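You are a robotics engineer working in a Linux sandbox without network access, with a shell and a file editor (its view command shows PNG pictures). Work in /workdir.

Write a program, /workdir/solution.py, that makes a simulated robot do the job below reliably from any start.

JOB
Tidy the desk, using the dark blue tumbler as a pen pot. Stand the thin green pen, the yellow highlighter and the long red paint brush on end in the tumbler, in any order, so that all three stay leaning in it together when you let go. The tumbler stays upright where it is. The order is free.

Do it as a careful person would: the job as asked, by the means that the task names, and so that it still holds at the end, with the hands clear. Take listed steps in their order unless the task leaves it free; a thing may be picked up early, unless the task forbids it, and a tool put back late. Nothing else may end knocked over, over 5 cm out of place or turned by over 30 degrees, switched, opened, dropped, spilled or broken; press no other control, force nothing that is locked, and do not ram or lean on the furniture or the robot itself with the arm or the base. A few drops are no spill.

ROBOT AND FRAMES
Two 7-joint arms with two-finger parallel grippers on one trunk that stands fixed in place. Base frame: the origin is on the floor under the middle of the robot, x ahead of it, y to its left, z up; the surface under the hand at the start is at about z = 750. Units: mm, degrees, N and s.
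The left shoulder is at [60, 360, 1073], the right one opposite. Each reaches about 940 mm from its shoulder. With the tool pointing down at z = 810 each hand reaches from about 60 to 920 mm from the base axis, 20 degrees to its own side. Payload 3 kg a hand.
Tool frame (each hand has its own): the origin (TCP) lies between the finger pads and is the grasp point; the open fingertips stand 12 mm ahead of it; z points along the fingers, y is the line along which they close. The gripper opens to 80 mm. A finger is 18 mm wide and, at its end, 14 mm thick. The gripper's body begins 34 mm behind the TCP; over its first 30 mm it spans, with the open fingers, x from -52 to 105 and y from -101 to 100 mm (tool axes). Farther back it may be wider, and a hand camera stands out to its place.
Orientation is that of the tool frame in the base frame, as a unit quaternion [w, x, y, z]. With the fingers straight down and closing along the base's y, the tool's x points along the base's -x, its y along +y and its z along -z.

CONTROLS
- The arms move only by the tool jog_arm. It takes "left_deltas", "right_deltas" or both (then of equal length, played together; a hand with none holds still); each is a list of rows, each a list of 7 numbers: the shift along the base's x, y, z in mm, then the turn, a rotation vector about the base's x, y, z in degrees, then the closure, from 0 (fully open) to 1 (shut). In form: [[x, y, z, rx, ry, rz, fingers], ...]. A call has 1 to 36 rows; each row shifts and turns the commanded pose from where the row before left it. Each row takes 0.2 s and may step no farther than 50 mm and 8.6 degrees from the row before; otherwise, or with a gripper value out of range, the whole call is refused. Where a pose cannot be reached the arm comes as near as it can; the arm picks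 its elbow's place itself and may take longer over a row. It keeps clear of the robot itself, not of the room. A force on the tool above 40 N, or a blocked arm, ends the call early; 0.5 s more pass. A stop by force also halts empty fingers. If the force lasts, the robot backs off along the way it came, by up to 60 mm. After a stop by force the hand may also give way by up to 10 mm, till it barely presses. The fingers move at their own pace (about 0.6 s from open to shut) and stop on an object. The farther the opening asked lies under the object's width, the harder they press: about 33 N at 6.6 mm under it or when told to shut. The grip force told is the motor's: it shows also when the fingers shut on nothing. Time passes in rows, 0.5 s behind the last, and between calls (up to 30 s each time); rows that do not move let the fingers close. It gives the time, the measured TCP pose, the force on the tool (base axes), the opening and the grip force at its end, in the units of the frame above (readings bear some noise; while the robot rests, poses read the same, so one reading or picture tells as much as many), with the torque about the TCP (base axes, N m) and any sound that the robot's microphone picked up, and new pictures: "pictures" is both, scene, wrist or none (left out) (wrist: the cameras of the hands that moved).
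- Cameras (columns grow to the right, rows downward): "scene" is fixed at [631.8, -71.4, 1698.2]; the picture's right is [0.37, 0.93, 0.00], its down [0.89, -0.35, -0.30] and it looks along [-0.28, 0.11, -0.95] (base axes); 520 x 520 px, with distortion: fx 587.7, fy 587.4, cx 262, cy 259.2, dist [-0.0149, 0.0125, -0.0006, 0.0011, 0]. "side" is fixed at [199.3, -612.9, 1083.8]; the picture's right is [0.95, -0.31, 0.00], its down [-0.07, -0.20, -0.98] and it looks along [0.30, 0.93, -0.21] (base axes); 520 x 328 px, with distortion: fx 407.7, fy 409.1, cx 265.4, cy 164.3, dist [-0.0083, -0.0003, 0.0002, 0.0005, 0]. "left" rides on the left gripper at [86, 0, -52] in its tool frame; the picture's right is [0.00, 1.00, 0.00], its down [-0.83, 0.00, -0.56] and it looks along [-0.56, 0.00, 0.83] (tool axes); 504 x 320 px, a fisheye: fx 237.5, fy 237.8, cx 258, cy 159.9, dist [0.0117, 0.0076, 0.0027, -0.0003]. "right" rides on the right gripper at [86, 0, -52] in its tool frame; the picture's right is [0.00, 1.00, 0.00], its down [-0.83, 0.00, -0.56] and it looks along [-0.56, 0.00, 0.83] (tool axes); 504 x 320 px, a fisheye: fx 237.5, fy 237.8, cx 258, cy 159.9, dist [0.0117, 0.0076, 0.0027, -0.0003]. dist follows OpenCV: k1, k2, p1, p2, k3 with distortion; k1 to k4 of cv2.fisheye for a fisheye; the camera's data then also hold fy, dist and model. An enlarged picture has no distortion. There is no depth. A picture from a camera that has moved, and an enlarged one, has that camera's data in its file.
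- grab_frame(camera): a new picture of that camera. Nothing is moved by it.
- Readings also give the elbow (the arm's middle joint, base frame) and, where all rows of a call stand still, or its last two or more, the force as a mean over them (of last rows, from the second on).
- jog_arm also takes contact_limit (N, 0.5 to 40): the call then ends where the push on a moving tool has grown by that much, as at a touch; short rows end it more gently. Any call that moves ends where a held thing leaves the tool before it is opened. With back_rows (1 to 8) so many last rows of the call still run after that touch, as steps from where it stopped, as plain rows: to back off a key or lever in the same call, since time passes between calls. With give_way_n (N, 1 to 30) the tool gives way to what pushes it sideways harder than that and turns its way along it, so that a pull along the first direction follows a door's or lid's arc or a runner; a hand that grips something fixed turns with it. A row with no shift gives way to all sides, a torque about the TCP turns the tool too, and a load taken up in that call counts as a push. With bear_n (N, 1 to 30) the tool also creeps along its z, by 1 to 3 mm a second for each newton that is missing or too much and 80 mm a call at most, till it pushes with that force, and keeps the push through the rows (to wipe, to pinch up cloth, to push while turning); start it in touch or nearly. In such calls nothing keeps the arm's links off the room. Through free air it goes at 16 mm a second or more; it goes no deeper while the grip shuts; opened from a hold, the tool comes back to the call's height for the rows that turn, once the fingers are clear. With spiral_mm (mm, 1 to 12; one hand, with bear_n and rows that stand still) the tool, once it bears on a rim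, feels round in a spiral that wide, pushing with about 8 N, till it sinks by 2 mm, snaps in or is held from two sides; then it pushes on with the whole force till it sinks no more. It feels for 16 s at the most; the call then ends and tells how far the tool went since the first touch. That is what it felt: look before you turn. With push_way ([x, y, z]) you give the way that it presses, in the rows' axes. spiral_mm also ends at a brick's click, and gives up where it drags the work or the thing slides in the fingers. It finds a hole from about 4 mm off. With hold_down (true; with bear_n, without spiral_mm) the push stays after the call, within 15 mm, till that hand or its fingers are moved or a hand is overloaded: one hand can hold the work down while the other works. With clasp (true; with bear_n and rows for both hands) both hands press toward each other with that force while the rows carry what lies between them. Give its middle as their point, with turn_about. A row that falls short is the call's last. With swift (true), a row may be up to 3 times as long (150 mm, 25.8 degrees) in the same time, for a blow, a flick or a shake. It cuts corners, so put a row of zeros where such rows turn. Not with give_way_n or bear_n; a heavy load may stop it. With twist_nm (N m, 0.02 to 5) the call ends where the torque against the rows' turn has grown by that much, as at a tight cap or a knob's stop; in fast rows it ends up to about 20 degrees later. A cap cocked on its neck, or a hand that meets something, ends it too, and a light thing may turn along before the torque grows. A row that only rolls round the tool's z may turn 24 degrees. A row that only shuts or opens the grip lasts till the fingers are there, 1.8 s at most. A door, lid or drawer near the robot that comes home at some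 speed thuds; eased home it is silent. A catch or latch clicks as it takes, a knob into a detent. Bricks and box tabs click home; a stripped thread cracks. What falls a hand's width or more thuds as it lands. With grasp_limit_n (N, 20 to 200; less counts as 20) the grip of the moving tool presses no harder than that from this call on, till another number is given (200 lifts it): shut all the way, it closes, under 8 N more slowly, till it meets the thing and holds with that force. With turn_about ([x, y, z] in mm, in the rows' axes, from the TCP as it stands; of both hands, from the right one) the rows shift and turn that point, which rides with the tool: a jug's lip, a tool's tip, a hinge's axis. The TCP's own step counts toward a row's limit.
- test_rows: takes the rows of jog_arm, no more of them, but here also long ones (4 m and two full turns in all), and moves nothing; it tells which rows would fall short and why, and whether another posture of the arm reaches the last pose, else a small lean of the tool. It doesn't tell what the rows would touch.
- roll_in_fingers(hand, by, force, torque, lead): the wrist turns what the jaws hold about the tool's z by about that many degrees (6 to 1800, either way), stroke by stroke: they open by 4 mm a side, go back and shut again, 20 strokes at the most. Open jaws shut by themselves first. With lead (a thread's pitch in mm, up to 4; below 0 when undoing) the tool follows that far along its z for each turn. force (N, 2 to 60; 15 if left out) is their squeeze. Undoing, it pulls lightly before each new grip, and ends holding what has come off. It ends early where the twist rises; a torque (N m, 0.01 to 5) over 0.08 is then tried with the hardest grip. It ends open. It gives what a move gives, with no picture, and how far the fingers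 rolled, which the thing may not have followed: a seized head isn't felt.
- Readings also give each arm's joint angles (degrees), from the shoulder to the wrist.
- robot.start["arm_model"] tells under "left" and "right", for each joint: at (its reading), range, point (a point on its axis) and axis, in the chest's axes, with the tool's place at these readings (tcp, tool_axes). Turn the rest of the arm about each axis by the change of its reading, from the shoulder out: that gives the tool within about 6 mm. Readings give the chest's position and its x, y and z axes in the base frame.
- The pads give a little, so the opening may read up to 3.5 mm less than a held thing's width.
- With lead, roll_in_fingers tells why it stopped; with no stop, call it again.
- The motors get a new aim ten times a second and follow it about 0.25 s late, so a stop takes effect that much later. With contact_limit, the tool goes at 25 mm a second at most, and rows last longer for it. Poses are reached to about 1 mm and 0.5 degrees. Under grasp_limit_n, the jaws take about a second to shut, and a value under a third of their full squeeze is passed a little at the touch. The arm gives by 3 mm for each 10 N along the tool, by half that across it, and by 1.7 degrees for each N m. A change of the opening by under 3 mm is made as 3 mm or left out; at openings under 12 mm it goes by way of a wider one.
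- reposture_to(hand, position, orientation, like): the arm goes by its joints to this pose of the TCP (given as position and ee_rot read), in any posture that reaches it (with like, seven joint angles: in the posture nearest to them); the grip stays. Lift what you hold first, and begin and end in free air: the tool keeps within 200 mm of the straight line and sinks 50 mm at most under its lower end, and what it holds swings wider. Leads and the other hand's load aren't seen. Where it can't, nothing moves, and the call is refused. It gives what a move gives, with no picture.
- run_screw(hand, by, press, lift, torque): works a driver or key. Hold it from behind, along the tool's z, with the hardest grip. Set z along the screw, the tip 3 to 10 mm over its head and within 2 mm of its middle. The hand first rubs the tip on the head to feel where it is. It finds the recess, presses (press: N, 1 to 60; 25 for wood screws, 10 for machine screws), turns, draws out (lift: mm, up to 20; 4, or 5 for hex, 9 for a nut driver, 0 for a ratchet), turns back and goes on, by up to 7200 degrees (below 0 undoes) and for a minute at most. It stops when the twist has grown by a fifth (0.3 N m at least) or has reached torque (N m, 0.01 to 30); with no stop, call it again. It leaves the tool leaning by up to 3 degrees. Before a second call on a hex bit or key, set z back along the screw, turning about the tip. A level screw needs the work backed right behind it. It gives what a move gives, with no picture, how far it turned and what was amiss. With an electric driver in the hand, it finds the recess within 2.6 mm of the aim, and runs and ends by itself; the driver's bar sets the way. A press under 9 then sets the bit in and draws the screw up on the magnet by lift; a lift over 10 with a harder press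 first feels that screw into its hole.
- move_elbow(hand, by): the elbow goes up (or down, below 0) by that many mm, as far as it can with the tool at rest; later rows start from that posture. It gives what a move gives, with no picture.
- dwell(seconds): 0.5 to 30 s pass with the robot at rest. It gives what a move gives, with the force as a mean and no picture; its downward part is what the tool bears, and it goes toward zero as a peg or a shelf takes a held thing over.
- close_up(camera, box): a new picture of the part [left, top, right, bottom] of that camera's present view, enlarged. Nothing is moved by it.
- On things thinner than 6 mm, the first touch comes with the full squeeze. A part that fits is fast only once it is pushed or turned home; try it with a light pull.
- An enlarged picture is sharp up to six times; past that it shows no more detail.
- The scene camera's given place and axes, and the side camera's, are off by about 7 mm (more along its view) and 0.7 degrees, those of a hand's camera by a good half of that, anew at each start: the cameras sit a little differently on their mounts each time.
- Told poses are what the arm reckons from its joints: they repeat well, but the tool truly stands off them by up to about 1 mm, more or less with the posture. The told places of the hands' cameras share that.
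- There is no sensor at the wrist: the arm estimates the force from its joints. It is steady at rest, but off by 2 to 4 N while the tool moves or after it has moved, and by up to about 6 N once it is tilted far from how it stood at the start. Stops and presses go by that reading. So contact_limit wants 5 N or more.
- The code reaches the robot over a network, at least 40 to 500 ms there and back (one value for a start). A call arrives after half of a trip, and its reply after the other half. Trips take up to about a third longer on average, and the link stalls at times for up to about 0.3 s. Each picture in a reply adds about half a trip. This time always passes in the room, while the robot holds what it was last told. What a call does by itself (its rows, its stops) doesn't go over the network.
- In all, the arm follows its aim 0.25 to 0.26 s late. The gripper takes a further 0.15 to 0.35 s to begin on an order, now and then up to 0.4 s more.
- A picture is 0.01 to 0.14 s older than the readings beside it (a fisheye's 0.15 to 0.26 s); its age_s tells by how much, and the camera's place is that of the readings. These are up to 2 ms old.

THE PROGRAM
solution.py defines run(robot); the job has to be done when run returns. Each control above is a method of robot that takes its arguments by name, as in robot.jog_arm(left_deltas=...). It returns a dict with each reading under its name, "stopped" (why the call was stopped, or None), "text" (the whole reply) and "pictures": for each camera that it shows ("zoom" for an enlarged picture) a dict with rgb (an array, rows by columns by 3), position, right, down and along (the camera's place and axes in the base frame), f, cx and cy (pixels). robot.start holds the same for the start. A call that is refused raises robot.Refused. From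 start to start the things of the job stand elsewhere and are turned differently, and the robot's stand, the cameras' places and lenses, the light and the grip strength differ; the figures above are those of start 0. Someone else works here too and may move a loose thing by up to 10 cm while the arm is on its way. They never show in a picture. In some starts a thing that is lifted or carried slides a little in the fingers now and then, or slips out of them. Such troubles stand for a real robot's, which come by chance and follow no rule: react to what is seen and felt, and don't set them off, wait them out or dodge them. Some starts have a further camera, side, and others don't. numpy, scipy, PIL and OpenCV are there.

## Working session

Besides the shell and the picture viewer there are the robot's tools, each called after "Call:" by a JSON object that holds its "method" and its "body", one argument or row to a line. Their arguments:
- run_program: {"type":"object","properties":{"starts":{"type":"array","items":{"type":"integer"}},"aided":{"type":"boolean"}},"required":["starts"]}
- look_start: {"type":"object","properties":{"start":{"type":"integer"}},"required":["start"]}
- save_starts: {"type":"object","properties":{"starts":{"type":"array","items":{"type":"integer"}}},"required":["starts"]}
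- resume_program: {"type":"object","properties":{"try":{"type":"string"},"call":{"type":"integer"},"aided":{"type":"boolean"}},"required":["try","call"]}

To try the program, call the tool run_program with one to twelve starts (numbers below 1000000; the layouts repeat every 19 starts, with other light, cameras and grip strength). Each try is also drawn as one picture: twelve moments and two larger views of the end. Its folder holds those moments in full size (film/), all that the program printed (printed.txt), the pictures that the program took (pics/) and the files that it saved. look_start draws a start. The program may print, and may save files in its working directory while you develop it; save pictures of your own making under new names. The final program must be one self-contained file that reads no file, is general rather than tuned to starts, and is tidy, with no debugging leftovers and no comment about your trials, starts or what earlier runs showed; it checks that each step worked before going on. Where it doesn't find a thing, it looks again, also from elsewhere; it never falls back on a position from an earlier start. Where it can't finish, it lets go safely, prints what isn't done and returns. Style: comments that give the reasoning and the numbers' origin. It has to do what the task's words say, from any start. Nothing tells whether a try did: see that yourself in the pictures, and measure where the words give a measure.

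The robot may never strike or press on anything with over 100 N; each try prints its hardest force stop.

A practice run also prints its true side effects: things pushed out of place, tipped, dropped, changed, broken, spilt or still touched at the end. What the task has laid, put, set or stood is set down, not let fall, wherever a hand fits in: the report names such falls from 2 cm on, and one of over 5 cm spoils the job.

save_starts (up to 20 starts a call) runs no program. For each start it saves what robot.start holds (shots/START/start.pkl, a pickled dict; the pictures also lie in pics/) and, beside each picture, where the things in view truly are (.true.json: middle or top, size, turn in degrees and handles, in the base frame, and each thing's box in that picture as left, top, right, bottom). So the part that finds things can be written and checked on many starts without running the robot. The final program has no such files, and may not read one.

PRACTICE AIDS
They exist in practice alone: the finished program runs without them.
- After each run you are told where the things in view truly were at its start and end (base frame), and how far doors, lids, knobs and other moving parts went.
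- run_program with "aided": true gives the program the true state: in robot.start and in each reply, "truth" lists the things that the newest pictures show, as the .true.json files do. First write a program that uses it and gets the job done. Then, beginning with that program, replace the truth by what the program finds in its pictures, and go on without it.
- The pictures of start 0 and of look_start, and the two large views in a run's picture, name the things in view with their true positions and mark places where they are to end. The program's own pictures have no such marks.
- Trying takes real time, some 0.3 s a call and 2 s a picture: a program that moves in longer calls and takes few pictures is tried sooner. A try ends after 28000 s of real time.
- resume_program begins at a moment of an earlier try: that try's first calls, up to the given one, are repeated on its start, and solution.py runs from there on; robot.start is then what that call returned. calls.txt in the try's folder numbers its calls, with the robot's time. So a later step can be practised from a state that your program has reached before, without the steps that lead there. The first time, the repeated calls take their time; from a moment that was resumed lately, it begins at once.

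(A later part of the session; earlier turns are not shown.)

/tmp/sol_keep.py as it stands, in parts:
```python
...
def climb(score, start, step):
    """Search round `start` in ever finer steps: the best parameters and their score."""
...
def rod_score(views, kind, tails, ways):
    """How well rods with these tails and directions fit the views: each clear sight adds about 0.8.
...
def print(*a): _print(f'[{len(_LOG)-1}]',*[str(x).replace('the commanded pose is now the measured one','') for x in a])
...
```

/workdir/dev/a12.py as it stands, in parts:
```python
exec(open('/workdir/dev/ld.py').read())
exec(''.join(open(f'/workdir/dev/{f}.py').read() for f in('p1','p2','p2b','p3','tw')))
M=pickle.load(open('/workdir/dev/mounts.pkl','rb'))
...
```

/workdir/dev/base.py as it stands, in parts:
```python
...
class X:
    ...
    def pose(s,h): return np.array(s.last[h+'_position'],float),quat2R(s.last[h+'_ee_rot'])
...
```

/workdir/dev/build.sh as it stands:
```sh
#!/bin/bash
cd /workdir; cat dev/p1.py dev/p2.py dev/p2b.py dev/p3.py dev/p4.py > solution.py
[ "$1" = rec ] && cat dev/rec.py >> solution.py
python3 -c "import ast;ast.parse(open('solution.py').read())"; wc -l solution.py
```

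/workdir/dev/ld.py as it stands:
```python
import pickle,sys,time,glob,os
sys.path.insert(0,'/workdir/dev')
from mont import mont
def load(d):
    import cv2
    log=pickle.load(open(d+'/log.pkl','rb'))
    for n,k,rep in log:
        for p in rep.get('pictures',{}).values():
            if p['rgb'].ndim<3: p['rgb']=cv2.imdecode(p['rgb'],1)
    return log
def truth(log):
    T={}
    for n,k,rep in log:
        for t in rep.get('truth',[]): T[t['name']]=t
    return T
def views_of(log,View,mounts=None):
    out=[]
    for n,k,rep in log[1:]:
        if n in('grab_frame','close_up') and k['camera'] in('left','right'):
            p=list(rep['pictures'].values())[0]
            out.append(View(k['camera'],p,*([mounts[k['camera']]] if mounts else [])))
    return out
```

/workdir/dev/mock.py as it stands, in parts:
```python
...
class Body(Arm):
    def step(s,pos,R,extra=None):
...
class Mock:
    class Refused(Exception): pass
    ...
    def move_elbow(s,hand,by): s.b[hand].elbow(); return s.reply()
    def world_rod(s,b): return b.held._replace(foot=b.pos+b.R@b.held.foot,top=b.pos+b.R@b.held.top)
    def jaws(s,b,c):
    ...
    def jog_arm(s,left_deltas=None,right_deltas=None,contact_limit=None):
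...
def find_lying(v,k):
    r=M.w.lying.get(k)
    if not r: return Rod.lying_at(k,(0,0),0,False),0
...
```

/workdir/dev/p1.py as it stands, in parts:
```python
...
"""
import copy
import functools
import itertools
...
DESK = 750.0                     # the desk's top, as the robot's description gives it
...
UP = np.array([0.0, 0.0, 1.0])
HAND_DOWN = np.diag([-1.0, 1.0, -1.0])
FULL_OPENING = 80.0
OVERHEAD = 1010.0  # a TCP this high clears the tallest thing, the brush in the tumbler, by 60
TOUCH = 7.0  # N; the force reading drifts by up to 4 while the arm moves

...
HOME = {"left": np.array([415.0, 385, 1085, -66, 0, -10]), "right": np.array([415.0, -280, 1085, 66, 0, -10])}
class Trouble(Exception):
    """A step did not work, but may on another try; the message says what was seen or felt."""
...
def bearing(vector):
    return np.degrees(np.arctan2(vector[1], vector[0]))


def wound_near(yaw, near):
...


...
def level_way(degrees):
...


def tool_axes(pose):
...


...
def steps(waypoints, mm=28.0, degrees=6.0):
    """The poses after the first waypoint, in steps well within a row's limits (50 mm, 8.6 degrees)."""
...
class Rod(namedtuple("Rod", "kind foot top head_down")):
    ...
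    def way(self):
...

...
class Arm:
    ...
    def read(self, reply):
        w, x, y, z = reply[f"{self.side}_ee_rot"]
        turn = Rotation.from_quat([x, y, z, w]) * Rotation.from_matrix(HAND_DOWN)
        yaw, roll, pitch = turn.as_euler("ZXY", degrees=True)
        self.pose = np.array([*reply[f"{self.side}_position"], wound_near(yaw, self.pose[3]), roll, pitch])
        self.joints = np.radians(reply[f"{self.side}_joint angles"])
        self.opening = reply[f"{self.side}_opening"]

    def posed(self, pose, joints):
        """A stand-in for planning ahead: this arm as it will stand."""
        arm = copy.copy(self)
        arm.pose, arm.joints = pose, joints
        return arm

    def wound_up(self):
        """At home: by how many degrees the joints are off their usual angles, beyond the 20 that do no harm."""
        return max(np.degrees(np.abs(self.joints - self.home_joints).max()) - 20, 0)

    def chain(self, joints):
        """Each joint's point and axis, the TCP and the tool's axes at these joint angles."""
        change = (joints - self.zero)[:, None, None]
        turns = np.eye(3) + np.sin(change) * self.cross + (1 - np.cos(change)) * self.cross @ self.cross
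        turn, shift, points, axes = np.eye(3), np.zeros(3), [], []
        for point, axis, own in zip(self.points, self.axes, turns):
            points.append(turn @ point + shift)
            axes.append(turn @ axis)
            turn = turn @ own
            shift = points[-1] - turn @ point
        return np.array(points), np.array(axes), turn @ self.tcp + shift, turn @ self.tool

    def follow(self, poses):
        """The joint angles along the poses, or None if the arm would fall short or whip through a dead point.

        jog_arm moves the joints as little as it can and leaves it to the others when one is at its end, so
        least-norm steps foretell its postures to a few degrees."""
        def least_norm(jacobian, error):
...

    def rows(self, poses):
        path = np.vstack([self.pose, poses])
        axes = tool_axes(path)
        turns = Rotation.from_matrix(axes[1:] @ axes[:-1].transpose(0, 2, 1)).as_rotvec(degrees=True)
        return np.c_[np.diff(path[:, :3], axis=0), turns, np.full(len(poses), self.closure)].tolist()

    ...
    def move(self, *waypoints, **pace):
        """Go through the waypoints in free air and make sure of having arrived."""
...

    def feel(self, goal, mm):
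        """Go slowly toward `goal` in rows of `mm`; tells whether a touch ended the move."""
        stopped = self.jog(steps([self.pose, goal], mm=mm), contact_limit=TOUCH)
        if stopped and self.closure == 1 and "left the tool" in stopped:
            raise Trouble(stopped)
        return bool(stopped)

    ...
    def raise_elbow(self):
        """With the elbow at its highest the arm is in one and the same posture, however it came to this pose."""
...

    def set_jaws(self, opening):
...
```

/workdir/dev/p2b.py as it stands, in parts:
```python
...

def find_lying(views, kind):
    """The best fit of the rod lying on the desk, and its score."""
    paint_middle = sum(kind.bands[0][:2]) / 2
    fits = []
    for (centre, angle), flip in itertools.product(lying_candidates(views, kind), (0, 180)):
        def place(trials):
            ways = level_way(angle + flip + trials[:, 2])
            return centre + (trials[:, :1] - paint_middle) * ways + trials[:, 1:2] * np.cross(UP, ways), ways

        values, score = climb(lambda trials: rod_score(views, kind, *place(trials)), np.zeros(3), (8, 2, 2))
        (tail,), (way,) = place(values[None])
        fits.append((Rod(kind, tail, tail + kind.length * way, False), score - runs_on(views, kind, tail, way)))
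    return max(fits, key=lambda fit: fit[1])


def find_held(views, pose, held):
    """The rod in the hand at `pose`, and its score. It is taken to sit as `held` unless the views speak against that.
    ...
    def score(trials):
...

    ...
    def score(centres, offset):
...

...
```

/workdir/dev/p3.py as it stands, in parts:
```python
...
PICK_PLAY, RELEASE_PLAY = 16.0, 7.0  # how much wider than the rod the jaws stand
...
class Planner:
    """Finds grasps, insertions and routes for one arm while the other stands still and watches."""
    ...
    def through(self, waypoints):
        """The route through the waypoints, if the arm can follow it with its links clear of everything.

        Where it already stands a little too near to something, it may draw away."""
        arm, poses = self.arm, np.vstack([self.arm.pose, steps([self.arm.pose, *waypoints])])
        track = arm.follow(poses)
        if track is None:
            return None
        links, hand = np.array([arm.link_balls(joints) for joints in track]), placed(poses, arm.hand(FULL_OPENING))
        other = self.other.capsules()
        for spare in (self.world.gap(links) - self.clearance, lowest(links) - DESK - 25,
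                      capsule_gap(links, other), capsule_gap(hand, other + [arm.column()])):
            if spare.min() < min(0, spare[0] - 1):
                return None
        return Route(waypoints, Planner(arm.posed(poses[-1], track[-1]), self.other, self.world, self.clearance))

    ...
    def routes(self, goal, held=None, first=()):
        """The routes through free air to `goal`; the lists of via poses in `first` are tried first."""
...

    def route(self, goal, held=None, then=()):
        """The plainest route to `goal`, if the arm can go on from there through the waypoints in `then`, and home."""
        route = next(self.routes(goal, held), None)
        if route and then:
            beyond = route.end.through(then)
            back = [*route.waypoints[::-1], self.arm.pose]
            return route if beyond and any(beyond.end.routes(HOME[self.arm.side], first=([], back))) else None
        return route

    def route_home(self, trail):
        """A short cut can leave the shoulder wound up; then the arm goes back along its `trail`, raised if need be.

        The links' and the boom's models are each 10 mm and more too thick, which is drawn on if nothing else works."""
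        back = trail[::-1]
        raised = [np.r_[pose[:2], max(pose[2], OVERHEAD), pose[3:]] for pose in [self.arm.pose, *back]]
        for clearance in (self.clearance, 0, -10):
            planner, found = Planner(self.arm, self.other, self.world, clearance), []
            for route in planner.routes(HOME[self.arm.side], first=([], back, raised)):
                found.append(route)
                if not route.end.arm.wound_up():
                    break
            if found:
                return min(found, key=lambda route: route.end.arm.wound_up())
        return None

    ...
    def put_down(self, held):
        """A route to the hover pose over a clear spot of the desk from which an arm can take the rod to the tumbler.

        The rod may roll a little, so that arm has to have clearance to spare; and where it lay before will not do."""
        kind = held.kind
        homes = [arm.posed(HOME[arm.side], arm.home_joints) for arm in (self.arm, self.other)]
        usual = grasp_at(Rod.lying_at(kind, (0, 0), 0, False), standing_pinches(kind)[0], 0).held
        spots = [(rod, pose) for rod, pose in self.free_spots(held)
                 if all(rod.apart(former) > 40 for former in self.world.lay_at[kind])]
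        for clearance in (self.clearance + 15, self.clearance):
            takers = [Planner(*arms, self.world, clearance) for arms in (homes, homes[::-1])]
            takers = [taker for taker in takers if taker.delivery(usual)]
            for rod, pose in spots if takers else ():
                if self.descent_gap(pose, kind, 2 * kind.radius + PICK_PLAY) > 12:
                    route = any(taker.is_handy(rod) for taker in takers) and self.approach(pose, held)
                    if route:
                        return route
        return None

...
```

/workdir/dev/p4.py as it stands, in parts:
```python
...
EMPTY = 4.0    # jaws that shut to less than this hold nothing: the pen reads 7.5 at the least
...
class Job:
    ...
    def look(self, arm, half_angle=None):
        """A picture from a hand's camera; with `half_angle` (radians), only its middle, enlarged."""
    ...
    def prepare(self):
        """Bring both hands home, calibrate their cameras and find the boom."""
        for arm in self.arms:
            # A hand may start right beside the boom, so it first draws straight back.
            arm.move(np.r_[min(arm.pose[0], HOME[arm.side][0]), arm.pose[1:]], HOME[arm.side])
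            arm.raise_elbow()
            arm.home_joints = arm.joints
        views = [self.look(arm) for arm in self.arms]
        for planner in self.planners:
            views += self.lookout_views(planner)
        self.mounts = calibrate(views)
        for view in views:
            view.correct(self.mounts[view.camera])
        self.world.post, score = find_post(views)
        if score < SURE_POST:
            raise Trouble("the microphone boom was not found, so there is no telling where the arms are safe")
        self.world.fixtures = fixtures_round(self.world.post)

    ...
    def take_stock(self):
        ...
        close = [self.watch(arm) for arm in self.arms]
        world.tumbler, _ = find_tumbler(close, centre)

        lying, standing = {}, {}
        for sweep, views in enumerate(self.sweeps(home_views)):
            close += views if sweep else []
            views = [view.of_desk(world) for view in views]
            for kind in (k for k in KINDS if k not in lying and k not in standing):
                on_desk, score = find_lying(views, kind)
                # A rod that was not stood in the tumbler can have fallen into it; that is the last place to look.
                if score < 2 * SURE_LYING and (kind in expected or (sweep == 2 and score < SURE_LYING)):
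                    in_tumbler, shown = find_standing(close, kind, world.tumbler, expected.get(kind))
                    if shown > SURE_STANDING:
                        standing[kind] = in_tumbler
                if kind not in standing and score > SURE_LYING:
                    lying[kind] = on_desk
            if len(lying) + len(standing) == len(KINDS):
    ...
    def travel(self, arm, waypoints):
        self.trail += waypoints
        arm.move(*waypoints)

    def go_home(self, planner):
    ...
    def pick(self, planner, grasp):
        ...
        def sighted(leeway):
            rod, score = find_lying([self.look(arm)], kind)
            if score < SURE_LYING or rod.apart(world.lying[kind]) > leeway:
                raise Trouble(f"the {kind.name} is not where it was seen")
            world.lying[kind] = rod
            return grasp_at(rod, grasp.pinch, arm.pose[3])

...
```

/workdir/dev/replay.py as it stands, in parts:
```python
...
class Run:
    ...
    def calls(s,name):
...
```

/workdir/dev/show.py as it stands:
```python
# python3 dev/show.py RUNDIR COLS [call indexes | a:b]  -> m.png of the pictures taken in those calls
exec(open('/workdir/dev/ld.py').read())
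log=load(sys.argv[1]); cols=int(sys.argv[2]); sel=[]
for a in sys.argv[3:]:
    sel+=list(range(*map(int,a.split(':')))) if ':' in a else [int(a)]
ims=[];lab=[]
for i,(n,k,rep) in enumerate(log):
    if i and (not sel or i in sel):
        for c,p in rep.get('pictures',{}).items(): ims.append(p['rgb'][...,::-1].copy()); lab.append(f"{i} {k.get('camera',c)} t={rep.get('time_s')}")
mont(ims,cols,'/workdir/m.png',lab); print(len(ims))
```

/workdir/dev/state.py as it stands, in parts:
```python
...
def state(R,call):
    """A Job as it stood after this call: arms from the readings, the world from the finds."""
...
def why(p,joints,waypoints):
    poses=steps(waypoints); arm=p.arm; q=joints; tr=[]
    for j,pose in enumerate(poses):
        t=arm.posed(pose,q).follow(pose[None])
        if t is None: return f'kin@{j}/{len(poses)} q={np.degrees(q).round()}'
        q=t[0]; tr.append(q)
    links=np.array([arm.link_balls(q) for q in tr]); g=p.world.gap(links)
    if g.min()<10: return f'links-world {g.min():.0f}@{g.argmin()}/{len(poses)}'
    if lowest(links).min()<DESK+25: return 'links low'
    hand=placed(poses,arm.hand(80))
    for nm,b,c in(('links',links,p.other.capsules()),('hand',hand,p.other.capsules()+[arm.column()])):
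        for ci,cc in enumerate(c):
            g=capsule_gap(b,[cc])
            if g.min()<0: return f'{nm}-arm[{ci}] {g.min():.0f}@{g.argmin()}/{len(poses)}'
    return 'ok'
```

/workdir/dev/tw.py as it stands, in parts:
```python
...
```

```bash
cd /workdir; export OMP_NUM_THREADS=1; python3 - <<'E'
exec(open('/workdir/dev/state.py').read())
R=Run('runs/013_start1903')
print(R.log[110][2]['text']); print({k:v for k,v in R.log[110][2].items() if not k.startswith(('left','right','text'))})
job=state(R,108); a=job.arms[1]
D=np.vstack([R.log[109][1]['right_deltas'],R.log[110][1]['right_deltas']]); p=a.pose.copy(); r=Rotation.from_matrix(tool_axes(p)); out=[]
for row in D:
    r=Rotation.from_rotvec(row[3:6],degrees=True)*r; e=(r*Rotation.from_matrix(HAND_DOWN)).as_euler('ZXY',degrees=True)
    p=np.r_[p[:3]+row[:3],wound_near(e[0],p[3]),e[1:]]; out.append(p)
out=np.array(out); t=a.follow(out)
for pp,q in list(zip(out,np.degrees(t)))[::3]: print(pp,q.round())
E
grep -l test_rows dev/*.py; python3 dev/show.py runs/013_start1908 2 142 148 202 235
```

```text
time_s: 199.2
left_position: [415.2, 385.7, 1085.0]
left_ee_rot: [0.222, 0.623, 0.726, -0.188]
left_force: [-1.2, -0.9, 1.1]
left_ft_torque: [0.32, 0.13, 0.07]
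left_opening: 79.8
left_grip_force: 0.0
left_joint angles: [8.1, -36.1, -25.3, 151.5, 21.1, 65.6, -103.2]
left_elbow: [-59.9, 413.1, 1372.0]
right_position: [369.1, -177.6, 993.3]
right_ee_rot: [-0.232, 0.687, 0.641, 0.25]
right_force: [-0.1, 2.5, 1.4]
right_ft_torque: [-0.28, -0.23, 0.06]
right_opening: 25.5
right_grip_force: 0.1
right_joint angles: [78.7, -81.2, -81.8, 166.6, -62.1, 46.7, -208.6]
right_elbow: [79.0, -680.1, 1133.2]
right hand out of reach, approached as far as the arm can: row 3 (row 3: the arm would meet the robot's body; short by 14.0 mm and 0.0 degrees)
right joints allow a turn about the tool's z of: [360.0, 0.0]
chest position: [-0.1, -0.0, 1072.8]
chest axes: [[1.0, 0.0, 0.0], [0.0, 1.0, -0.0001], [0.0, 0.0001, 1.0]]
{'stopped': None, 'time_s': 199.2, 'chest position': [-0.1, -0.0, 1072.8], 'chest axes': [[1.0, 0.0, 0.0], [0.0, 1.0, -0.0001], [0.0, 0.0001, 1.0]], 'pictures': {}}
[ 415.  -279.9 1085.2   79.1    0.1  -29.5] [ 15. -39. -13. 156.  25.  57. -88.]
[ 410.9 -270.9 1085.2   95.6    0.1  -23.4] [ 18. -35. -13. 151.  18.  64. -96.]
[ 406.9 -261.9 1085.2  112.1    0.1  -17.3] [  21.  -33.  -12.  148.   11.   68. -106.]
[ 402.8 -252.9 1085.2  128.7    0.1  -11.1] [  24.  -32.  -10.  147.    5.   69. -115.]
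[ 398.7 -243.9 1085.2  145.2    0.1   -5. ] [  27.  -33.   -9.  148.   -1.   68. -125.]
[ 394.7 -234.9 1085.2  161.7    0.1    1.1] [  30.  -36.   -8.  150.   -6.   65. -136.]
[ 390.6 -226.  1085.2  178.2    0.     7.3] [  33.  -40.   -9.  154.  -10.   59. -147.]
[ 386.5 -217.  1085.2  194.7    0.    13.4] [  36.  -44.  -11.  159.  -14.   52. -160.]
[ 382.5 -208.  1085.2  211.2    0.    19.6] [  41.  -49.  -17.  163.  -16.   46. -175.]
[ 378.4 -199.  1085.2  227.7    0.    25.7] [  46.  -53.  -25.  166.  -17.   40. -191.]
[ 374.3 -190.  1085.2  244.2    0.    31.8] [  54.  -57.  -36.  167.  -16.   38. -208.]
[ 370.3 -181.  1085.2  260.7    0.    38. ] [  73.  -74.  -58.  164.  -38.   48. -209.]
[ 370.8 -177.9 1032.2  266.1    0.1   40. ] [  79.  -82.  -74.  165.  -54.   50. -209.]
[ 370.8 -177.9  953.3  266.1    0.1   40. ] [  80.  -80.  -91.  166.  -70.   43. -209.]
[ 370.8 -177.9  874.5  266.1    0.1   40. ] [  87.  -76. -108.  163.  -85.   34. -208.]
dev/e1.py
dev/e5.py
4
```

View /workdir/m.png

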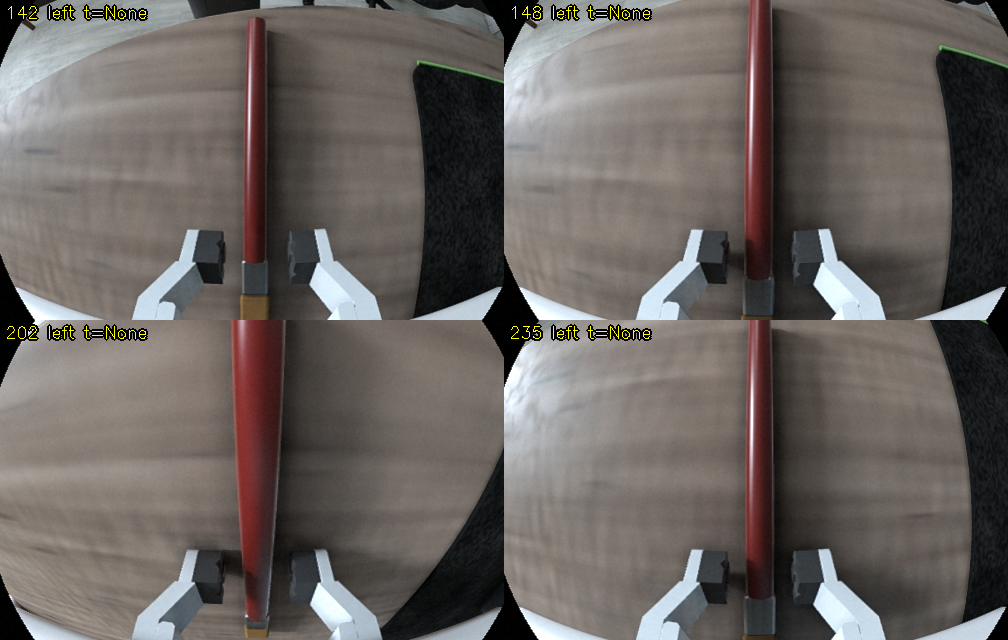

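```bash
cd /workdir; grep -n -B2 -A4 test_rows dev/e5.py dev/e1.py | cut -c1-220 | head -40; cat > /tmp/t.py <<'E'

def run(robot):
    import time
    job=Job(robot); left,right=job.arms
    for arm in job.arms:
        arm.move(np.r_[min(arm.pose[0], HOME[arm.side][0]), arm.pose[1:]], HOME[arm.side]); arm.raise_elbow()
    right.move(np.array([415,-280,1085,79,0,-29.5]))
    for wp in ([(370.8,-177.9,1085,266,0,40),(370.8,-177.9,875,266,0,40),(370.8,-177.9,765,266,0,40)],[(370.8,-177.9,875,-94,0,40),(370.8,-177.9,765,-94,0,40)],
               [(402.8,168.1,875,161.8,0,40),(430,-63.7,1032.6,36,1,-59.6),(591.9,-63.7,1032.6,36,1,-59.6),(610,-49,882,36,1,-59.6),(561,-85,978,36,1,-59.6),(430,-85,1010,86,1,-59.6),HOME['right']],
               [(402.8,168.1,875,161.8,0,40),(430,-63.7,1032.6,36,1,-59.6),(591.9,-63.7,1032.6,36,1,-59.6),(610,-49,882,36,1,-59.6),(561,-85,978,36,1,-59.6),HOME['right']]):
        for pace in (2,3,4,6):
            poses=steps([right.pose,*np.array(wp,float)],28*pace,6*pace)
            if len(poses)<=36:
                t=time.time(); r=robot.test_rows(right_deltas=right.rows(poses)); print(pace,len(poses),round(time.time()-t,2),r)
E
cat dev/p1.py dev/p2.py dev/p2b.py dev/p3.py dev/p4.py /tmp/t.py > solution.py
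```

```text
dev/e5.py-11-    for yaw in(-30,0,25,45):
dev/e5.py-12-        pose=np.array([500,0,880,yaw,0,-40.]); entry=shifted(pose,130*UP); hub=np.r_[430,-20,1010,yaw,0,0]
dev/e5.py:13:        t=robot.test_rows(right_deltas=arm.rows(steps([arm.pose,hub,entry,pose],mm=100,degrees=20)))
dev/e5.py-14-        print(yaw,t['text'][:400])
dev/e5.py-15-        go(hub,entry,pose,tag=f'{yaw} in'); print('  end',np.degrees(arm.joints).round(),(arm.pose-pose).round(1))
dev/e5.py-16-        go(entry,hub,HOME['right'],tag=f'{yaw} out'); print('  home',np.degrees(arm.joints).round())
dev/e5.py-17-    go(np.r_[430,-20,1010,0,0,0])
--
dev/e1.py-9-    rep=x.zoom('right',[126,40,378,200]); print(rep['text']); print({k:(v if k!='rgb' else v.shape) for k,v in rep['pictures']['zoom'].items()})
dev/e1.py-10-    rep=x.zoom('right',[170,20,370,220]); print({k:(v if k!='rgb' else v.shape) for k,v in rep['pictures']['zoom'].items()})
dev/e1.py:11:    rep=robot.test_rows(right_deltas=[[100,0,-100,0,0,0,0],[0,0,0,0,0,90,0],[0,0,0,0,0,90,0],[0,0,0,0,0,60,0]]); print(rep)
dev/e1.py:12:    rep=robot.test_rows(right_deltas=[[100,0,-100,0,0,0,0],[0,0,0,0,0,-90,0],[0,0,0,0,0,-90,0],[0,0,0,0,0,-60,0]]); print(rep)
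dev/e1.py:13:    rep=robot.test_rows(left_deltas=[[100,0,-100,0,0,0,0],[0,0,0,0,0,90,0],[0,0,0,0,0,90,0],[0,0,0,0,0,60,0]]); print(rep)
dev/e1.py:14:    rep=robot.test_rows(left_deltas=[[100,0,-100,0,0,0,0],[0,0,0,0,0,-90,0],[0,0,0,0,0,-90,0],[0,0,0,0,0,-60,0]]); print(rep)
dev/e1.py-15-    # left camera looks at the right hand from the side
dev/e1.py-16-    x.go('right',[420,-60,950],DOWN)
dev/e1.py-17-    Rl=rot([0,0,1],-90)@rot([0,1,0],-50)@DOWN
dev/e1.py-18-    x.go('left',[420,250,1020],Rl)
```

Call:
{"method": "run_program", "body": {
  "starts": [3],
  "aided": true
}}

```text
start 3: the program ran to its end; ended at 13 s after 19 calls; force stops 0; side effects: none; picture: runs/014_start3/film.png
truly, at the start (base frame, mm): pen middle [374.0, -125.0, 755.0], turned 88.0 degrees; travel tumbler middle [471.0, 17.0, 808.0], turned 76.0 degrees; highlighter middle [351.0, 70.0, 758.0], turned -162.0 degrees; paint brush middle [372.0, 130.0, 756.0], turned 0.0 degrees; lower boom arm middle [650.0, -206.0, 1029.0], turned to -0.0 degrees (shut -25.0, open 20.0); upper boom arm middle [648.0, 82.0, 1251.0], turned to -0.0 degrees (shut -20.0, open 45.0); microphone middle [650.0, 497.0, 1174.0], turned to -0.0 degrees (shut -35.0, open 35.0); boom swivel middle [650.0, -215.0, 806.0], turned to -0.0 degrees (shut -20.0, open 75.0); knotted sock middle [649.0, -211.0, 780.0]; mouse wheel middle [495.0, 416.0, 784.0], turned to 0.0 degrees (shut 0.0, open 360.0); computer mouse middle [465.0, 412.0, 773.0], turned -82.0 degrees; leather wallet middle [663.0, 113.0, 757.0]
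truly, at the end (base frame, mm): pen middle [374.0, -125.0, 755.0], turned 88.0 degrees; travel tumbler middle [471.0, 17.0, 808.0], turned 76.0 degrees; highlighter middle [351.0, 70.0, 758.0], turned -162.0 degrees; paint brush middle [372.0, 130.0, 756.0], turned 0.0 degrees; lower boom arm middle [650.0, -206.0, 1029.0], turned to -0.0 degrees (shut -25.0, open 20.0); microphone middle [650.0, 497.0, 1174.0], turned to -0.0 degrees (shut -35.0, open 35.0); computer mouse middle [465.0, 412.0, 773.0], turned -82.0 degrees; black keyboard mute key middle [450.0, 572.0, 774.0], slid to -0.0 (shut 0.0, open 4.0); black keyboard number pad enter key middle [469.0, 572.0, 774.0], slid to -0.0 (shut 0.0, open 4.0); boom swivel middle [650.0, -215.0, 806.0], turned to -0.0 degrees (shut -20.0, open 75.0); black keyboard calc key middle [488.0, 573.0, 774.0], slid to -0.0 (shut 0.0, open 4.0); black keyboard number pad dot key middle [450.0, 591.0, 774.0], slid to -0.0 (shut 0.0, open 4.0); black keyboard plus key middle [507.0, 573.0, 774.0], slid to -0.0 (shut 0.0, open 4.0); black keyboard number pad three key middle [469.0, 591.0, 774.0], slid to -0.0 (shut 0.0, open 4.0); black keyboard number pad minus key middle [526.0, 574.0, 774.0], slid to -0.0 (shut 0.0, open 4.0); black keyboard number pad six key middle [488.0, 592.0, 774.0], slid to -0.0 (shut 0.0, open 4.0)
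truly, parts that move: lower boom arm turns from -25 (shut) to 20 (open) degrees: -0 at the start, -0 to -0 on the way, -0 at the end; upper boom arm turns from -20 (shut) to 45 (open) degrees: -0 at the start, -0 to -0 on the way, -0 at the end; microphone turns from -35 (shut) to 35 (open) degrees: -0 at the start, -0 to -0 on the way, -0 at the end; boom swivel turns from -20 (shut) to 75 (open) degrees: -0 at the start, -0 to -0 on the way, -0 at the end; mouse wheel turns from 0 (shut) to 360 (open) degrees: 0 at the start, 0 to 0 on the way, 0 at the end; black keyboard mute key slides from 0 (shut) to 4 (open) mm: -0 at the start, -0 to -0 on the way, -0 at the end; black keyboard number pad enter key slides from 0 (shut) to 4 (open) mm: -0 at the start, -0 to -0 on the way, -0 at the end; black keyboard calc key slides from 0 (shut) to 4 (open) mm: -0 at the start, -0 to -0 on the way, -0 at the end
yaw': 88.0, 'tilt': 0, 'foot_top_z': [750.0, 760.0]}, {'name': 'travel tumbler', 'centre': [471.0, 17.0, 808.0], 'size': [80.0, 78.0, 115.0], 'yaw': 76.0, 'tilt': 0, 'foot_top_z': [750.0, 865.0]}, {'name': 'highlighter', 'centre': [351.0, 70.0, 758.0], 'size': [122.0, 17.0, 17.0], 'yaw': -162.0, 'tilt': 0, 'foot_top_z': [750.0, 767.0]}, {'name': 'paint brush', 'centre': [372.0, 130.0, 756.0], 'size': [183.0, 16.0, 12.0], 'yaw': 0.0, 'tilt': 0, 'foot_top_z': [750.0, 762.0], 'handles': [[350.0, 130.0, 756.0]]}, {'name': 'lower boom arm', 'centre': [650.0, -206.0, 1029.0], 'moves': 'turns', 'axis': [1.0, 0.0, 0.0], 'pivot': [650.0, -216.0, 810.0], 'now': -0.0, 'shut_open': [-25.0, 20.0]}, {'name': 'microphone', 'centre': [650.0, 497.0, 1174.0], 'moves': 'turns', 'axis': [1.0, 0.0, 0.0], 'pivot': [650.0, 340.0, 1230.0], 'now': -0.0, 'shut_open': [-35.0, 35.0]}, {'name':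 'mouse wheel', 'centre': [495.0, 416.0, 784.0], 'moves': 'turns', 'axis': [0.14, -0.99, 0.0], 'pivot': [495.0, 416.0, 784.0], 'now': 0.0, 'shut_open': [0.0, 360.0]}, {'name': 'computer mouse', 'centre': [465.0, 412.0, 773.0], 'size': [72.0, 115.0, 41.0], 'yaw': -82.0, 'tilt': 0, 'foot_top_z': [753.0, 794.0]}, {'name': 'black keyboard mute key', 'centre': [450.0, 572.0, 774.0], 'moves': 'slides', 'axis': [0.0, 0.0, -1.0], 'now': -0.0, 'shut_open': [0.0, 4.0]}, {'name': 'black keyboard number pad enter key', 'centre': [469.0, 572.0, 774.0], 'moves': 'slides', 'axis': [0.0, 0.0, -1.0], 'now': -0.0, 'shut_open': [0.0, 4.0]}, {'name': 'boom swivel', 'centre': [650.0, -215.0, 806.0], 'moves': 'turns', 'axis': [0.0, 0.0, 1.0], 'pivot': [650.0, -216.0, 750.0], 'now': -0.0, 'shut_open': [-20.0, 75.0]}, {'name': 'black keyboard calc key', 'centre': [488.0, 573.0, 774.0], 'moves': 'slides', 'axis': [0.0, 0.0, -1.0], 'now': -0.0, 'shut_open': [0.0, 4.0]}, {'name': 'black keyboard number pad dot key', 'centre': [450.0, 591.0, 774.0], 'moves': 'slides', 'axis': [0.0, 0.0, -1.0], 'now': -0.0, 'shut_open': [0.0, 4.0]}, {'name': 'black keyboard plus key', 'centre': [507.0, 573.0, 774.0], 'moves': 'slides', 'axis': [0.0, 0.0, -1.0], 'now': -0.0, 'shut_open': [0.0, 4.0]}, {'name': 'black keyboard number pad three key', 'centre': [469.0, 591.0, 774.0], 'moves': 'slides', 'axis': [0.0, 0.0, -1.0], 'now': -0.0, 'shut_open': [0.0, 4.0]}, {'name': 'black keyboard number pad minus key', 'centre': [526.0, 574.0, 774.0], 'moves': 'slides', 'axis': [0.0, 0.0, -1.0], 'now': -0.0, 'shut_open': [0.0, 4.0]}], 'pictures': {}}
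```

```bash
cd /workdir; dev/build.sh rec; python3 - <<'E'
import ast
for l in open('runs/014_start3/printed.txt'):
    i=l.find('{')
    if i<0: continue
    d=ast.literal_eval(l[i:]); d.pop('truth',0); t=d.pop('text'); print(l[:i],t[:330].replace('\n',' | '),list(d))
E
```

```text
1488 solution.py
2 23 0.61  right hand would fall short: row 19, 20, 21, 22, 23 (row 19: the arm would meet the robot's body; short by 12.0 mm and 0.0 degrees; another posture of the arm reaches the last pose) ['stopped', 'right hand would fall short', 'pictures']
3 17 0.58  right hand would fall short: row 14, 15, 16, 17 (row 14: the arm would meet the robot's body; short by 48.0 mm and 0.0 degrees; another posture of the arm reaches the last pose) ['stopped', 'right hand would fall short', 'pictures']
4 12 0.48  right hand would fall short: row 10, 11, 12 (row 10: the arm would meet the robot's body; short by 13.0 mm and 0.0 degrees; another posture of the arm reaches the last pose) ['stopped', 'right hand would fall short', 'pictures']
6 9 0.62  right hand would fall short: row 7, 8, 9 (row 7: the arm would meet the robot's body; short by 13.0 mm and 0.0 degrees; another posture of the arm reaches the last pose) ['stopped', 'right hand would fall short', 'pictures']
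2 18 0.14  every row is in reach ['stopped', 'every row is in reach', 'pictures']
3 13 0.13  every row is in reach ['stopped', 'every row is in reach', 'pictures']
4 9 0.13  every row is in reach ['stopped', 'every row is in reach', 'pictures']
6 7 0.13  every row is in reach ['stopped', 'every row is in reach', 'pictures']
3 28 0.17  every row is in reach ['stopped', 'every row is in reach', 'pictures']
4 24 0.17  every row is in reach ['stopped', 'every row is in reach', 'pictures']
6 16 0.18  every row is in reach ['stopped', 'every row is in reach', 'pictures']
3 26 0.16  every row is in reach ['stopped', 'every row is in reach', 'pictures']
4 21 0.16  every row is in reach ['stopped', 'every row is in reach', 'pictures']
6 14 0.17  every row is in reach ['stopped', 'every row is in reach', 'pictures']
```

```bash
cd /workdir; export OMP_NUM_THREADS=1; cat > dev/d6.py <<'E'
exec(open('/workdir/dev/replay.py').read())
def both(views,kind,rod):
    out=[]; pm=sum(kind.bands[0][:2])/2; centre=rod.foot+pm*rod.way; angle=bearing(rod.way)
    for flip in (0,180):
        def place(trials):
            ways = level_way(angle + flip + trials[:, 2])
            return centre + (trials[:, :1] - pm) * ways + trials[:, 1:2] * np.cross(UP, ways), ways
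        out.append(climb(lambda t: rod_score(views, kind, *place(t)), np.zeros(3), (8, 2, 2))[1])
    return out
from collections import defaultdict
S=defaultdict(list)
for d in sys.argv[1:]:
    R=Run(d); last={}
    for i,a,r,T in R.calls('find_lying'):
        views,kind=a[:2]; rod,sc=r
        if sc<.3: continue
        z=R.log[i-1][2][views[0].camera+'_position'][2] if len(views)==1 else 0
        stage='home' if len(views)>1 else 'hover' if z>850 else 'low' if z>780 else 'pinch'
        s=both(views,kind,rod); S[kind.name,stage].append(s[0]-s[1])
        if kind in last and stage!='home' and rod.way@last[kind].way<-.9: print(d,i,kind.name,stage,'flip by %.2f'%(s[0]-s[1]))
        last[kind]=rod
for k in sorted(S): print(k,len(S[k]),['%.2f'%x for x in np.sort(S[k])[:8]])
E
python3 dev/d6.py runs/011_* runs/013_*
```

```text
runs/011_start21 148 paint brush pinch flip by 0.00
runs/011_start36 214 paint brush pinch flip by -0.00
runs/013_start1908 148 paint brush pinch flip by 0.00
runs/013_start1908 175 paint brush pinch flip by 0.00
runs/013_start1908 235 paint brush pinch flip by 0.00
('highlighter', 'home') 22 ['0.15', '0.17', '0.17', '0.20', '0.21', '0.21', '0.22', '0.22']
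('highlighter', 'hover') 22 ['0.16', '0.18', '0.19', '0.19', '0.20', '0.20', '0.20', '0.20']
('highlighter', 'low') 22 ['0.06', '0.08', '0.13', '0.15', '0.16', '0.16', '0.17', '0.18']
('highlighter', 'pinch') 19 ['0.03', '0.08', '0.10', '0.13', '0.14', '0.15', '0.17', '0.17']
('paint brush', 'home') 71 ['0.07', '0.08', '0.10', '0.10', '0.12', '0.12', '0.13', '0.13']
('paint brush', 'hover') 26 ['0.05', '0.06', '0.06', '0.06', '0.07', '0.07', '0.07', '0.08']
('paint brush', 'low') 26 ['0.03', '0.04', '0.04', '0.04', '0.04', '0.04', '0.05', '0.05']
('paint brush', 'pinch') 25 ['-0.00', '0.00', '0.00', '0.00', '0.00', '0.00', '0.00', '0.00']
('pen', 'home') 45 ['0.13', '0.15', '0.15', '0.15', '0.16', '0.17', '0.17', '0.17']
('pen', 'hover') 22 ['0.05', '0.07', '0.08', '0.08', '0.08', '0.08', '0.10', '0.10']
('pen', 'low') 21 ['0.06', '0.07', '0.09', '0.09', '0.09', '0.09', '0.09', '0.09']
('pen', 'pinch') 19 ['0.05', '0.05', '0.05', '0.05', '0.07', '0.07', '0.07', '0.08']
```

```bash
cd /workdir; export OMP_NUM_THREADS=1; mkdir -p dev/old2; cp dev/p*.py dev/old2/; python3 - <<'E'
def sub(f,old,new,cnt=1):
    s=open(f).read(); assert s.count(old)>=1,(f,old); open(f,'w').write(s.replace(old,new) if cnt==0 else s.replace(old,new,cnt))
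f='dev/p2b.py'
sub(f,'''def find_lying(views, kind):
    """The best fit of the rod lying on the desk, and its score."""
''','''def find_lying(views, kind, before=None):
    """The best fit of the rod lying on the desk, and its score.

    A close view may not show which end is which; then the fit wins that points as the rod did `before`."""
''')
sub(f,'''    return max(fits, key=lambda fit: fit[1])


def find_held''','''    return max(fits, key=lambda fit: fit[1] + (0.015 * fit[0].way @ before.way if before else 0))


def find_held''')
f='dev/p4.py'
sub(f,'find_lying(views, kind)','find_lying(views, kind, world.lying.get(kind))')
sub(f,'find_lying([self.look(arm)], kind)','find_lying([self.look(arm)], kind, world.lying[kind])')
sub(f,'''        self.trail += waypoints
        arm.move(*waypoints)
''','''        for waypoint in waypoints:
            arm.move(waypoint)
            self.trail.append(waypoint)
''')
f='dev/p1.py'
sub(f,'''        self.opening = reply[f"{self.side}_opening"]

    def posed(self, pose, joints):
        """A stand-in for planning ahead: this arm as it will stand."""
        arm = copy.copy(self)
        arm.pose, arm.joints = pose, joints
        return arm
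''','''        self.opening = reply[f"{self.side}_opening"]
        self.way_here = [self.pose]

    def after(self, waypoints, joints):
        """A stand-in for planning ahead: this arm as it will stand after going through the waypoints."""
        arm = copy.copy(self)
        arm.pose, arm.joints, arm.way_here = waypoints[-1], joints, self.way_here and [*self.way_here, *waypoints]
        return arm

    def at_home(self):
        """A stand-in for this arm back at home, by whatever way."""
        arm = copy.copy(self)
        arm.pose, arm.joints, arm.way_here = HOME[self.side], self.home_joints, None
        return arm

    def gets_here(self):
        """Of a stand-in: whether the robot itself, which also knows where its trunk is, finds the way here in reach."""
        if not self.way_here:
            return True
        for pace in (3, 6, 12):  # test_rows takes long rows, but no more than 36
            poses = steps(self.way_here, 28 * pace, 6 * pace)
            if len(poses) <= MOST_ROWS:
                break
        try:
            reply = self.robot.test_rows(**self.rows([self.way_here[0], *poses]))
        except self.robot.Refused:  # over 4 m or two turns in all
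            return False
        return "fall short" not in reply["text"]
''')
s=open(f).read()
old=s[s.index('    def rows(self, poses):'):s.index('    def feel(')]
sub(f,old,'''    def rows(self, path):
        """The argument for jog_arm that leads along the path from its first pose on."""
        axes = tool_axes(path)
        turns = Rotation.from_matrix(axes[1:] @ axes[:-1].transpose(0, 2, 1)).as_rotvec(degrees=True)
        rows = np.c_[np.diff(path, axis=0)[:, :3], turns, np.full(len(turns), self.closure)]
        return {f"{self.side}_deltas": rows.tolist()}

    def jog(self, poses, **options):
        """Run through the poses and make sure of having arrived; gives the reason if the move was stopped."""
        for first in range(0, len(poses), MOST_ROWS):
            part = poses[first:first + MOST_ROWS]
            reply = self.robot.jog_arm(**self.rows([self.pose, *part]), **options)
            self.pose = (self.pose + part[-1]) / 2  # near enough to tell how the yaw is wound, wherever it stopped
            self.read(reply)
            if reply["stopped"]:
                return reply["stopped"]
            miss = np.abs(self.pose - part[-1])
            if miss[:3].max() > 5 or miss[3:].max() > 3:
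                raise Trouble(f"the {self.side} hand fell short of its aim")
        return None

    def move(self, *waypoints):
        """Go through the waypoints in free air."""
        stopped = self.jog(steps([self.pose, *waypoints]))
        if stopped:
            raise Trouble(stopped)

''')
sub(f,'FULL_OPENING = 80.0\n','FULL_OPENING = 80.0\nMOST_ROWS = 36\n')
f='dev/p3.py'
sub(f,'Planner(arm.posed(poses[-1], track[-1]), self','Planner(arm.after(waypoints, track[-1]), self')
sub(f,'homes = [arm.posed(HOME[arm.side], arm.home_joints) for arm in (self.arm, self.other)]','homes = [self.arm.at_home(), self.other.at_home()]')
s=open(f).read()
old=s[s.index('    def route(self, goal'):s.index('    def route_home')]
sub(f,old,'''    def route(self, goal, held=None, then=()):
        """The plainest route to `goal`, if the arm can go on from there through the waypoints in `then`, and home."""
        route = next(self.routes(goal, held), None)
        beyond = route and route.end.through([goal, *then])
        if beyond and any(beyond.end.routes(HOME[self.arm.side], first=([], [*route.waypoints[::-1], self.arm.pose]))):
            return route if beyond.end.arm.gets_here() else None
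        return None

''')
sub(f,'''                found.append(route)
                if not route.end.arm.wound_up():
                    break
''','''                if route.end.arm.gets_here():
                    found.append(route)
                    if not route.end.arm.wound_up():
                        break
''')
f='dev/p4.py'
sub(f,'''        for arm in self.arms:
            if arm.closure == 1 and arm.opening > EMPTY:
                start = arm.pose.copy()
                arm.jog(steps([start, np.r_[start[:2], DESK, start[3:]]], mm=3), contact_limit=TOUCH)
                arm.set_jaws(arm.opening + PICK_PLAY)
                arm.jog(steps([arm.pose, start]))
''','''        for arm in self.arms:
            if arm.closure == 1 and arm.opening > EMPTY:
                start = arm.pose
                with contextlib.suppress(Trouble):
                    arm.feel(np.r_[start[:2], DESK, start[3:]], 3)
                with contextlib.suppress(Trouble):
                    arm.set_jaws(arm.opening + PICK_PLAY)
                    arm.move(start)
''')
sub('dev/p1.py','import copy\n','import contextlib\nimport copy\n')
# dev tools
for f in ('state','d2'):
    s=open(f'dev/{f}.py').read().replace('arm.posed(pose,q)','arm.after([pose],q)'); open(f'dev/{f}.py','w').write(s)
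E
sed -n 120,200p dev/mock.py
```

```text
                if s.slip<=0:
                    s.slip=None; s.slips-=1; b.held=None; b.opening=0.; s.disturb(kind,rod,60); return s.reply('the held thing left the tool')
            if s.moves and not rod and contact_limit and 820<b.pos[2]<826 and s.rng.random()<.5:
                s.moves-=1; k=min(w.lying,key=lambda k:segment_distance(b.pos,w.lying[k].foot,w.lying[k].top)); 
                for _ in range(20):
                    old=w.lying[k]; s.disturb(k)
                    if w.gap(hand-(0,0,55,0))>3: break
                    w.lying[k]=old
        return s.reply()
class View:
    def __init__(s,camera,*a): s.camera=camera
    def hide(s,b): pass
    def correct(s,m): pass
    def of_desk(s,c): return s
def calibrate(v): return {'left':0,'right':0}
def find_post(v): return M.w.post+M.rng.normal(0,1.5,2),1
def find_clutter(v): return list(M.w.clutter)
def find_tumbler(v,near=None): return M.w.tumbler+M.rng.normal(0,.8,2),1
def find_lying(v,k):
    r=M.w.lying.get(k)
    if not r: return Rod.lying_at(k,(0,0),0,False),0
    r=r.with_foot(False); return Rod.lying_at(k,r.middle[:2]+M.rng.normal(0,.7,2),bearing(r.way)+M.rng.normal(0,.4),False),1
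def find_standing(v,k,t,before=None):
    r=M.w.standing.get(k)
    if not r: return before,0
    return r._replace(foot=r.foot+at_height(M.rng.normal(0,3,2),0),top=r.top+at_height(M.rng.normal(0,2,2),0)),50
def find_held(v,pose,held):
    h=next((b.held for b in M.b.values() if b.held),None)
    return (h._replace(foot=h.foot+M.rng.normal(0,1,3)*(1,0,1)).with_foot(held.head_down),1) if h else (held,0)
_choose=Job.choose
def choose(s):
    t=time.process_time(); r=_choose(s); p=r[0]; M.errands+=1; M.shifts+=not r[1]
    print('  >','stand' if r[1] else 'SHIFT',p.grasp.held.kind.name,p.planner.arm.side,p.grasp.pose,np.array(p.grasp.pinch[:4],float),'cost %.0f'%p.grasp.cost,len(p.waypoints),'%.1fs'%(time.process_time()-t)); return r
Job.choose=choose
_lower=Job.lower
def lower(s,p,i): print('    in',i.pose[3:],'cost %.0f'%i.cost,np.degrees(p.arm.joints)); return _lower(s,p,i)
Job.lower=lower
if __name__=='__main__':
    scatter=int(sys.argv[1]); seeds=[]
    for a in sys.argv[2:]: seeds+=list(range(*map(int,a.split(':')))) if ':' in a else [int(a)]
    for seed in seeds:
        print('=====',seed,'layout',seed%19); M=Mock(seed%19,seed,scatter); M.errands=M.shifts=0; t=time.process_time()
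        try: run(M)
        except Exception: traceback.print_exc(file=sys.stdout)
        bad=[n for n in M.notes if n[0]=='!']
        print('RESULT',seed,'OK' if len(M.w.standing)==3 else 'FAIL','errands',M.errands,'shifts',M.shifts,'bad',len(bad),'calls',M.calls,'cpu %.0f'%(time.process_time()-t),flush=True)
```

```bash
cd /workdir; export OMP_NUM_THREADS=1; python3 - <<'E'
s=open('dev/mock.py').read()
s=s.replace("    def world_rod(s,b):","""    def test_rows(s,left_deltas=None,right_deltas=None):
        b=copy.copy(s.b['left' if left_deltas else 'right']); rows=np.array(left_deltas or right_deltas); s.tests=getattr(s,'tests',0)+1
        if len(rows)>36 or np.linalg.norm(rows[:,:3],axis=1).sum()>4000 or np.linalg.norm(rows[:,3:6],axis=1).sum()>720: print('   test refused'); raise s.Refused()
        for row in rows:
            for _ in range(3):
                ok=b.step(b.pos+row[:3]/3,Rotation.from_rotvec(row[3:6]/3,degrees=True).as_matrix()@b.R); q=np.degrees(b.joints)
                if not ok or (abs(q[1])>78 and q[3]>163 and abs(q[2])>75): print('   test short',q); return {'text':'would fall short'}
        return {'text':'every row is in reach'}
    def world_rod(s,b):""")
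s=s.replace("def find_lying(v,k):","def find_lying(v,k,before=None):").replace("'calls',M.calls,","'calls',M.calls,'tests',M.tests,")
open('dev/mock.py','w').write(s)
E
(timeout 570 python3 dev/mock.py 0 0:19 > /tmp/m0.txt 2>&1 &) ; timeout 570 python3 dev/mock.py 2 216:232 > /tmp/m2.txt 2>&1; sleep 5; grep 'RESULT\|!!\|Stopped\|test \|Error' /tmp/m0.txt /tmp/m2.txt | cut -d: -f2-
```

```text
RESULT 0 OK errands 3 shifts 0 bad 0 calls 181 tests 63 cpu 15
RESULT 1 OK errands 3 shifts 0 bad 0 calls 186 tests 47 cpu 22
RESULT 2 OK errands 3 shifts 0 bad 0 calls 188 tests 53 cpu 15
RESULT 3 OK errands 4 shifts 1 bad 0 calls 219 tests 64 cpu 25
RESULT 4 OK errands 4 shifts 1 bad 0 calls 219 tests 41 cpu 22
RESULT 5 OK errands 4 shifts 1 bad 0 calls 219 tests 42 cpu 23
RESULT 6 OK errands 4 shifts 1 bad 0 calls 218 tests 33 cpu 22
RESULT 7 OK errands 3 shifts 0 bad 0 calls 185 tests 34 cpu 16
RESULT 8 OK errands 3 shifts 0 bad 0 calls 181 tests 51 cpu 20
RESULT 9 OK errands 5 shifts 2 bad 0 calls 254 tests 84 cpu 45
RESULT 10 OK errands 3 shifts 0 bad 0 calls 187 tests 50 cpu 29
RESULT 11 OK errands 3 shifts 0 bad 0 calls 185 tests 52 cpu 18
RESULT 12 OK errands 3 shifts 0 bad 0 calls 183 tests 62 cpu 24
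!! left hand hits by 9 at [  97.  233. 1108.] from the tumbler
RESULT 13 OK errands 3 shifts 0 bad 1 calls 187 tests 56 cpu 13
RESULT 14 OK errands 3 shifts 0 bad 0 calls 189 tests 50 cpu 23
RESULT 15 OK errands 4 shifts 1 bad 0 calls 214 tests 34 cpu 30
RESULT 16 OK errands 3 shifts 0 bad 0 calls 187 tests 66 cpu 21
!! left hand hits by 2 at [ -76.  286. 1156.] from the tumbler
RESULT 17 OK errands 3 shifts 0 bad 1 calls 188 tests 57 cpu 21
RESULT 18 OK errands 4 shifts 1 bad 0 calls 224 tests 78 cpu 38
RESULT 216 OK errands 6 shifts 2 bad 0 calls 269 tests 70 cpu 62
!! held rod hits by 4 at [-54.  70. 866.]
RESULT 217 OK errands 7 shifts 1 bad 1 calls 308 tests 94 cpu 79
RESULT 218 OK errands 10 shifts 4 bad 0 calls 410 tests 130 cpu 52
RESULT 219 OK errands 6 shifts 1 bad 0 calls 281 tests 74 cpu 38
RESULT 220 OK errands 7 shifts 2 bad 0 calls 316 tests 89 cpu 66
RESULT 221 OK errands 5 shifts 1 bad 0 calls 246 tests 98 cpu 43
!! left hand hits by 9 at [  97.  233. 1108.] from the tumbler
RESULT 222 OK errands 4 shifts 0 bad 1 calls 219 tests 45 cpu 15
RESULT 223 OK errands 5 shifts 1 bad 0 calls 249 tests 85 cpu 29
RESULT 224 OK errands 8 shifts 2 bad 0 calls 353 tests 78 cpu 80
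RESULT 225 OK errands 8 shifts 2 bad 0 calls 346 tests 76 cpu 51
!! left hand hits by 2 at [ -76.  286. 1156.] from the tumbler
RESULT 226 OK errands 5 shifts 0 bad 1 calls 252 tests 58 cpu 38
```

```bash
cd /workdir; pkill -f mock.py; dev/build.sh rec
```

```text
1517 solution.py
```

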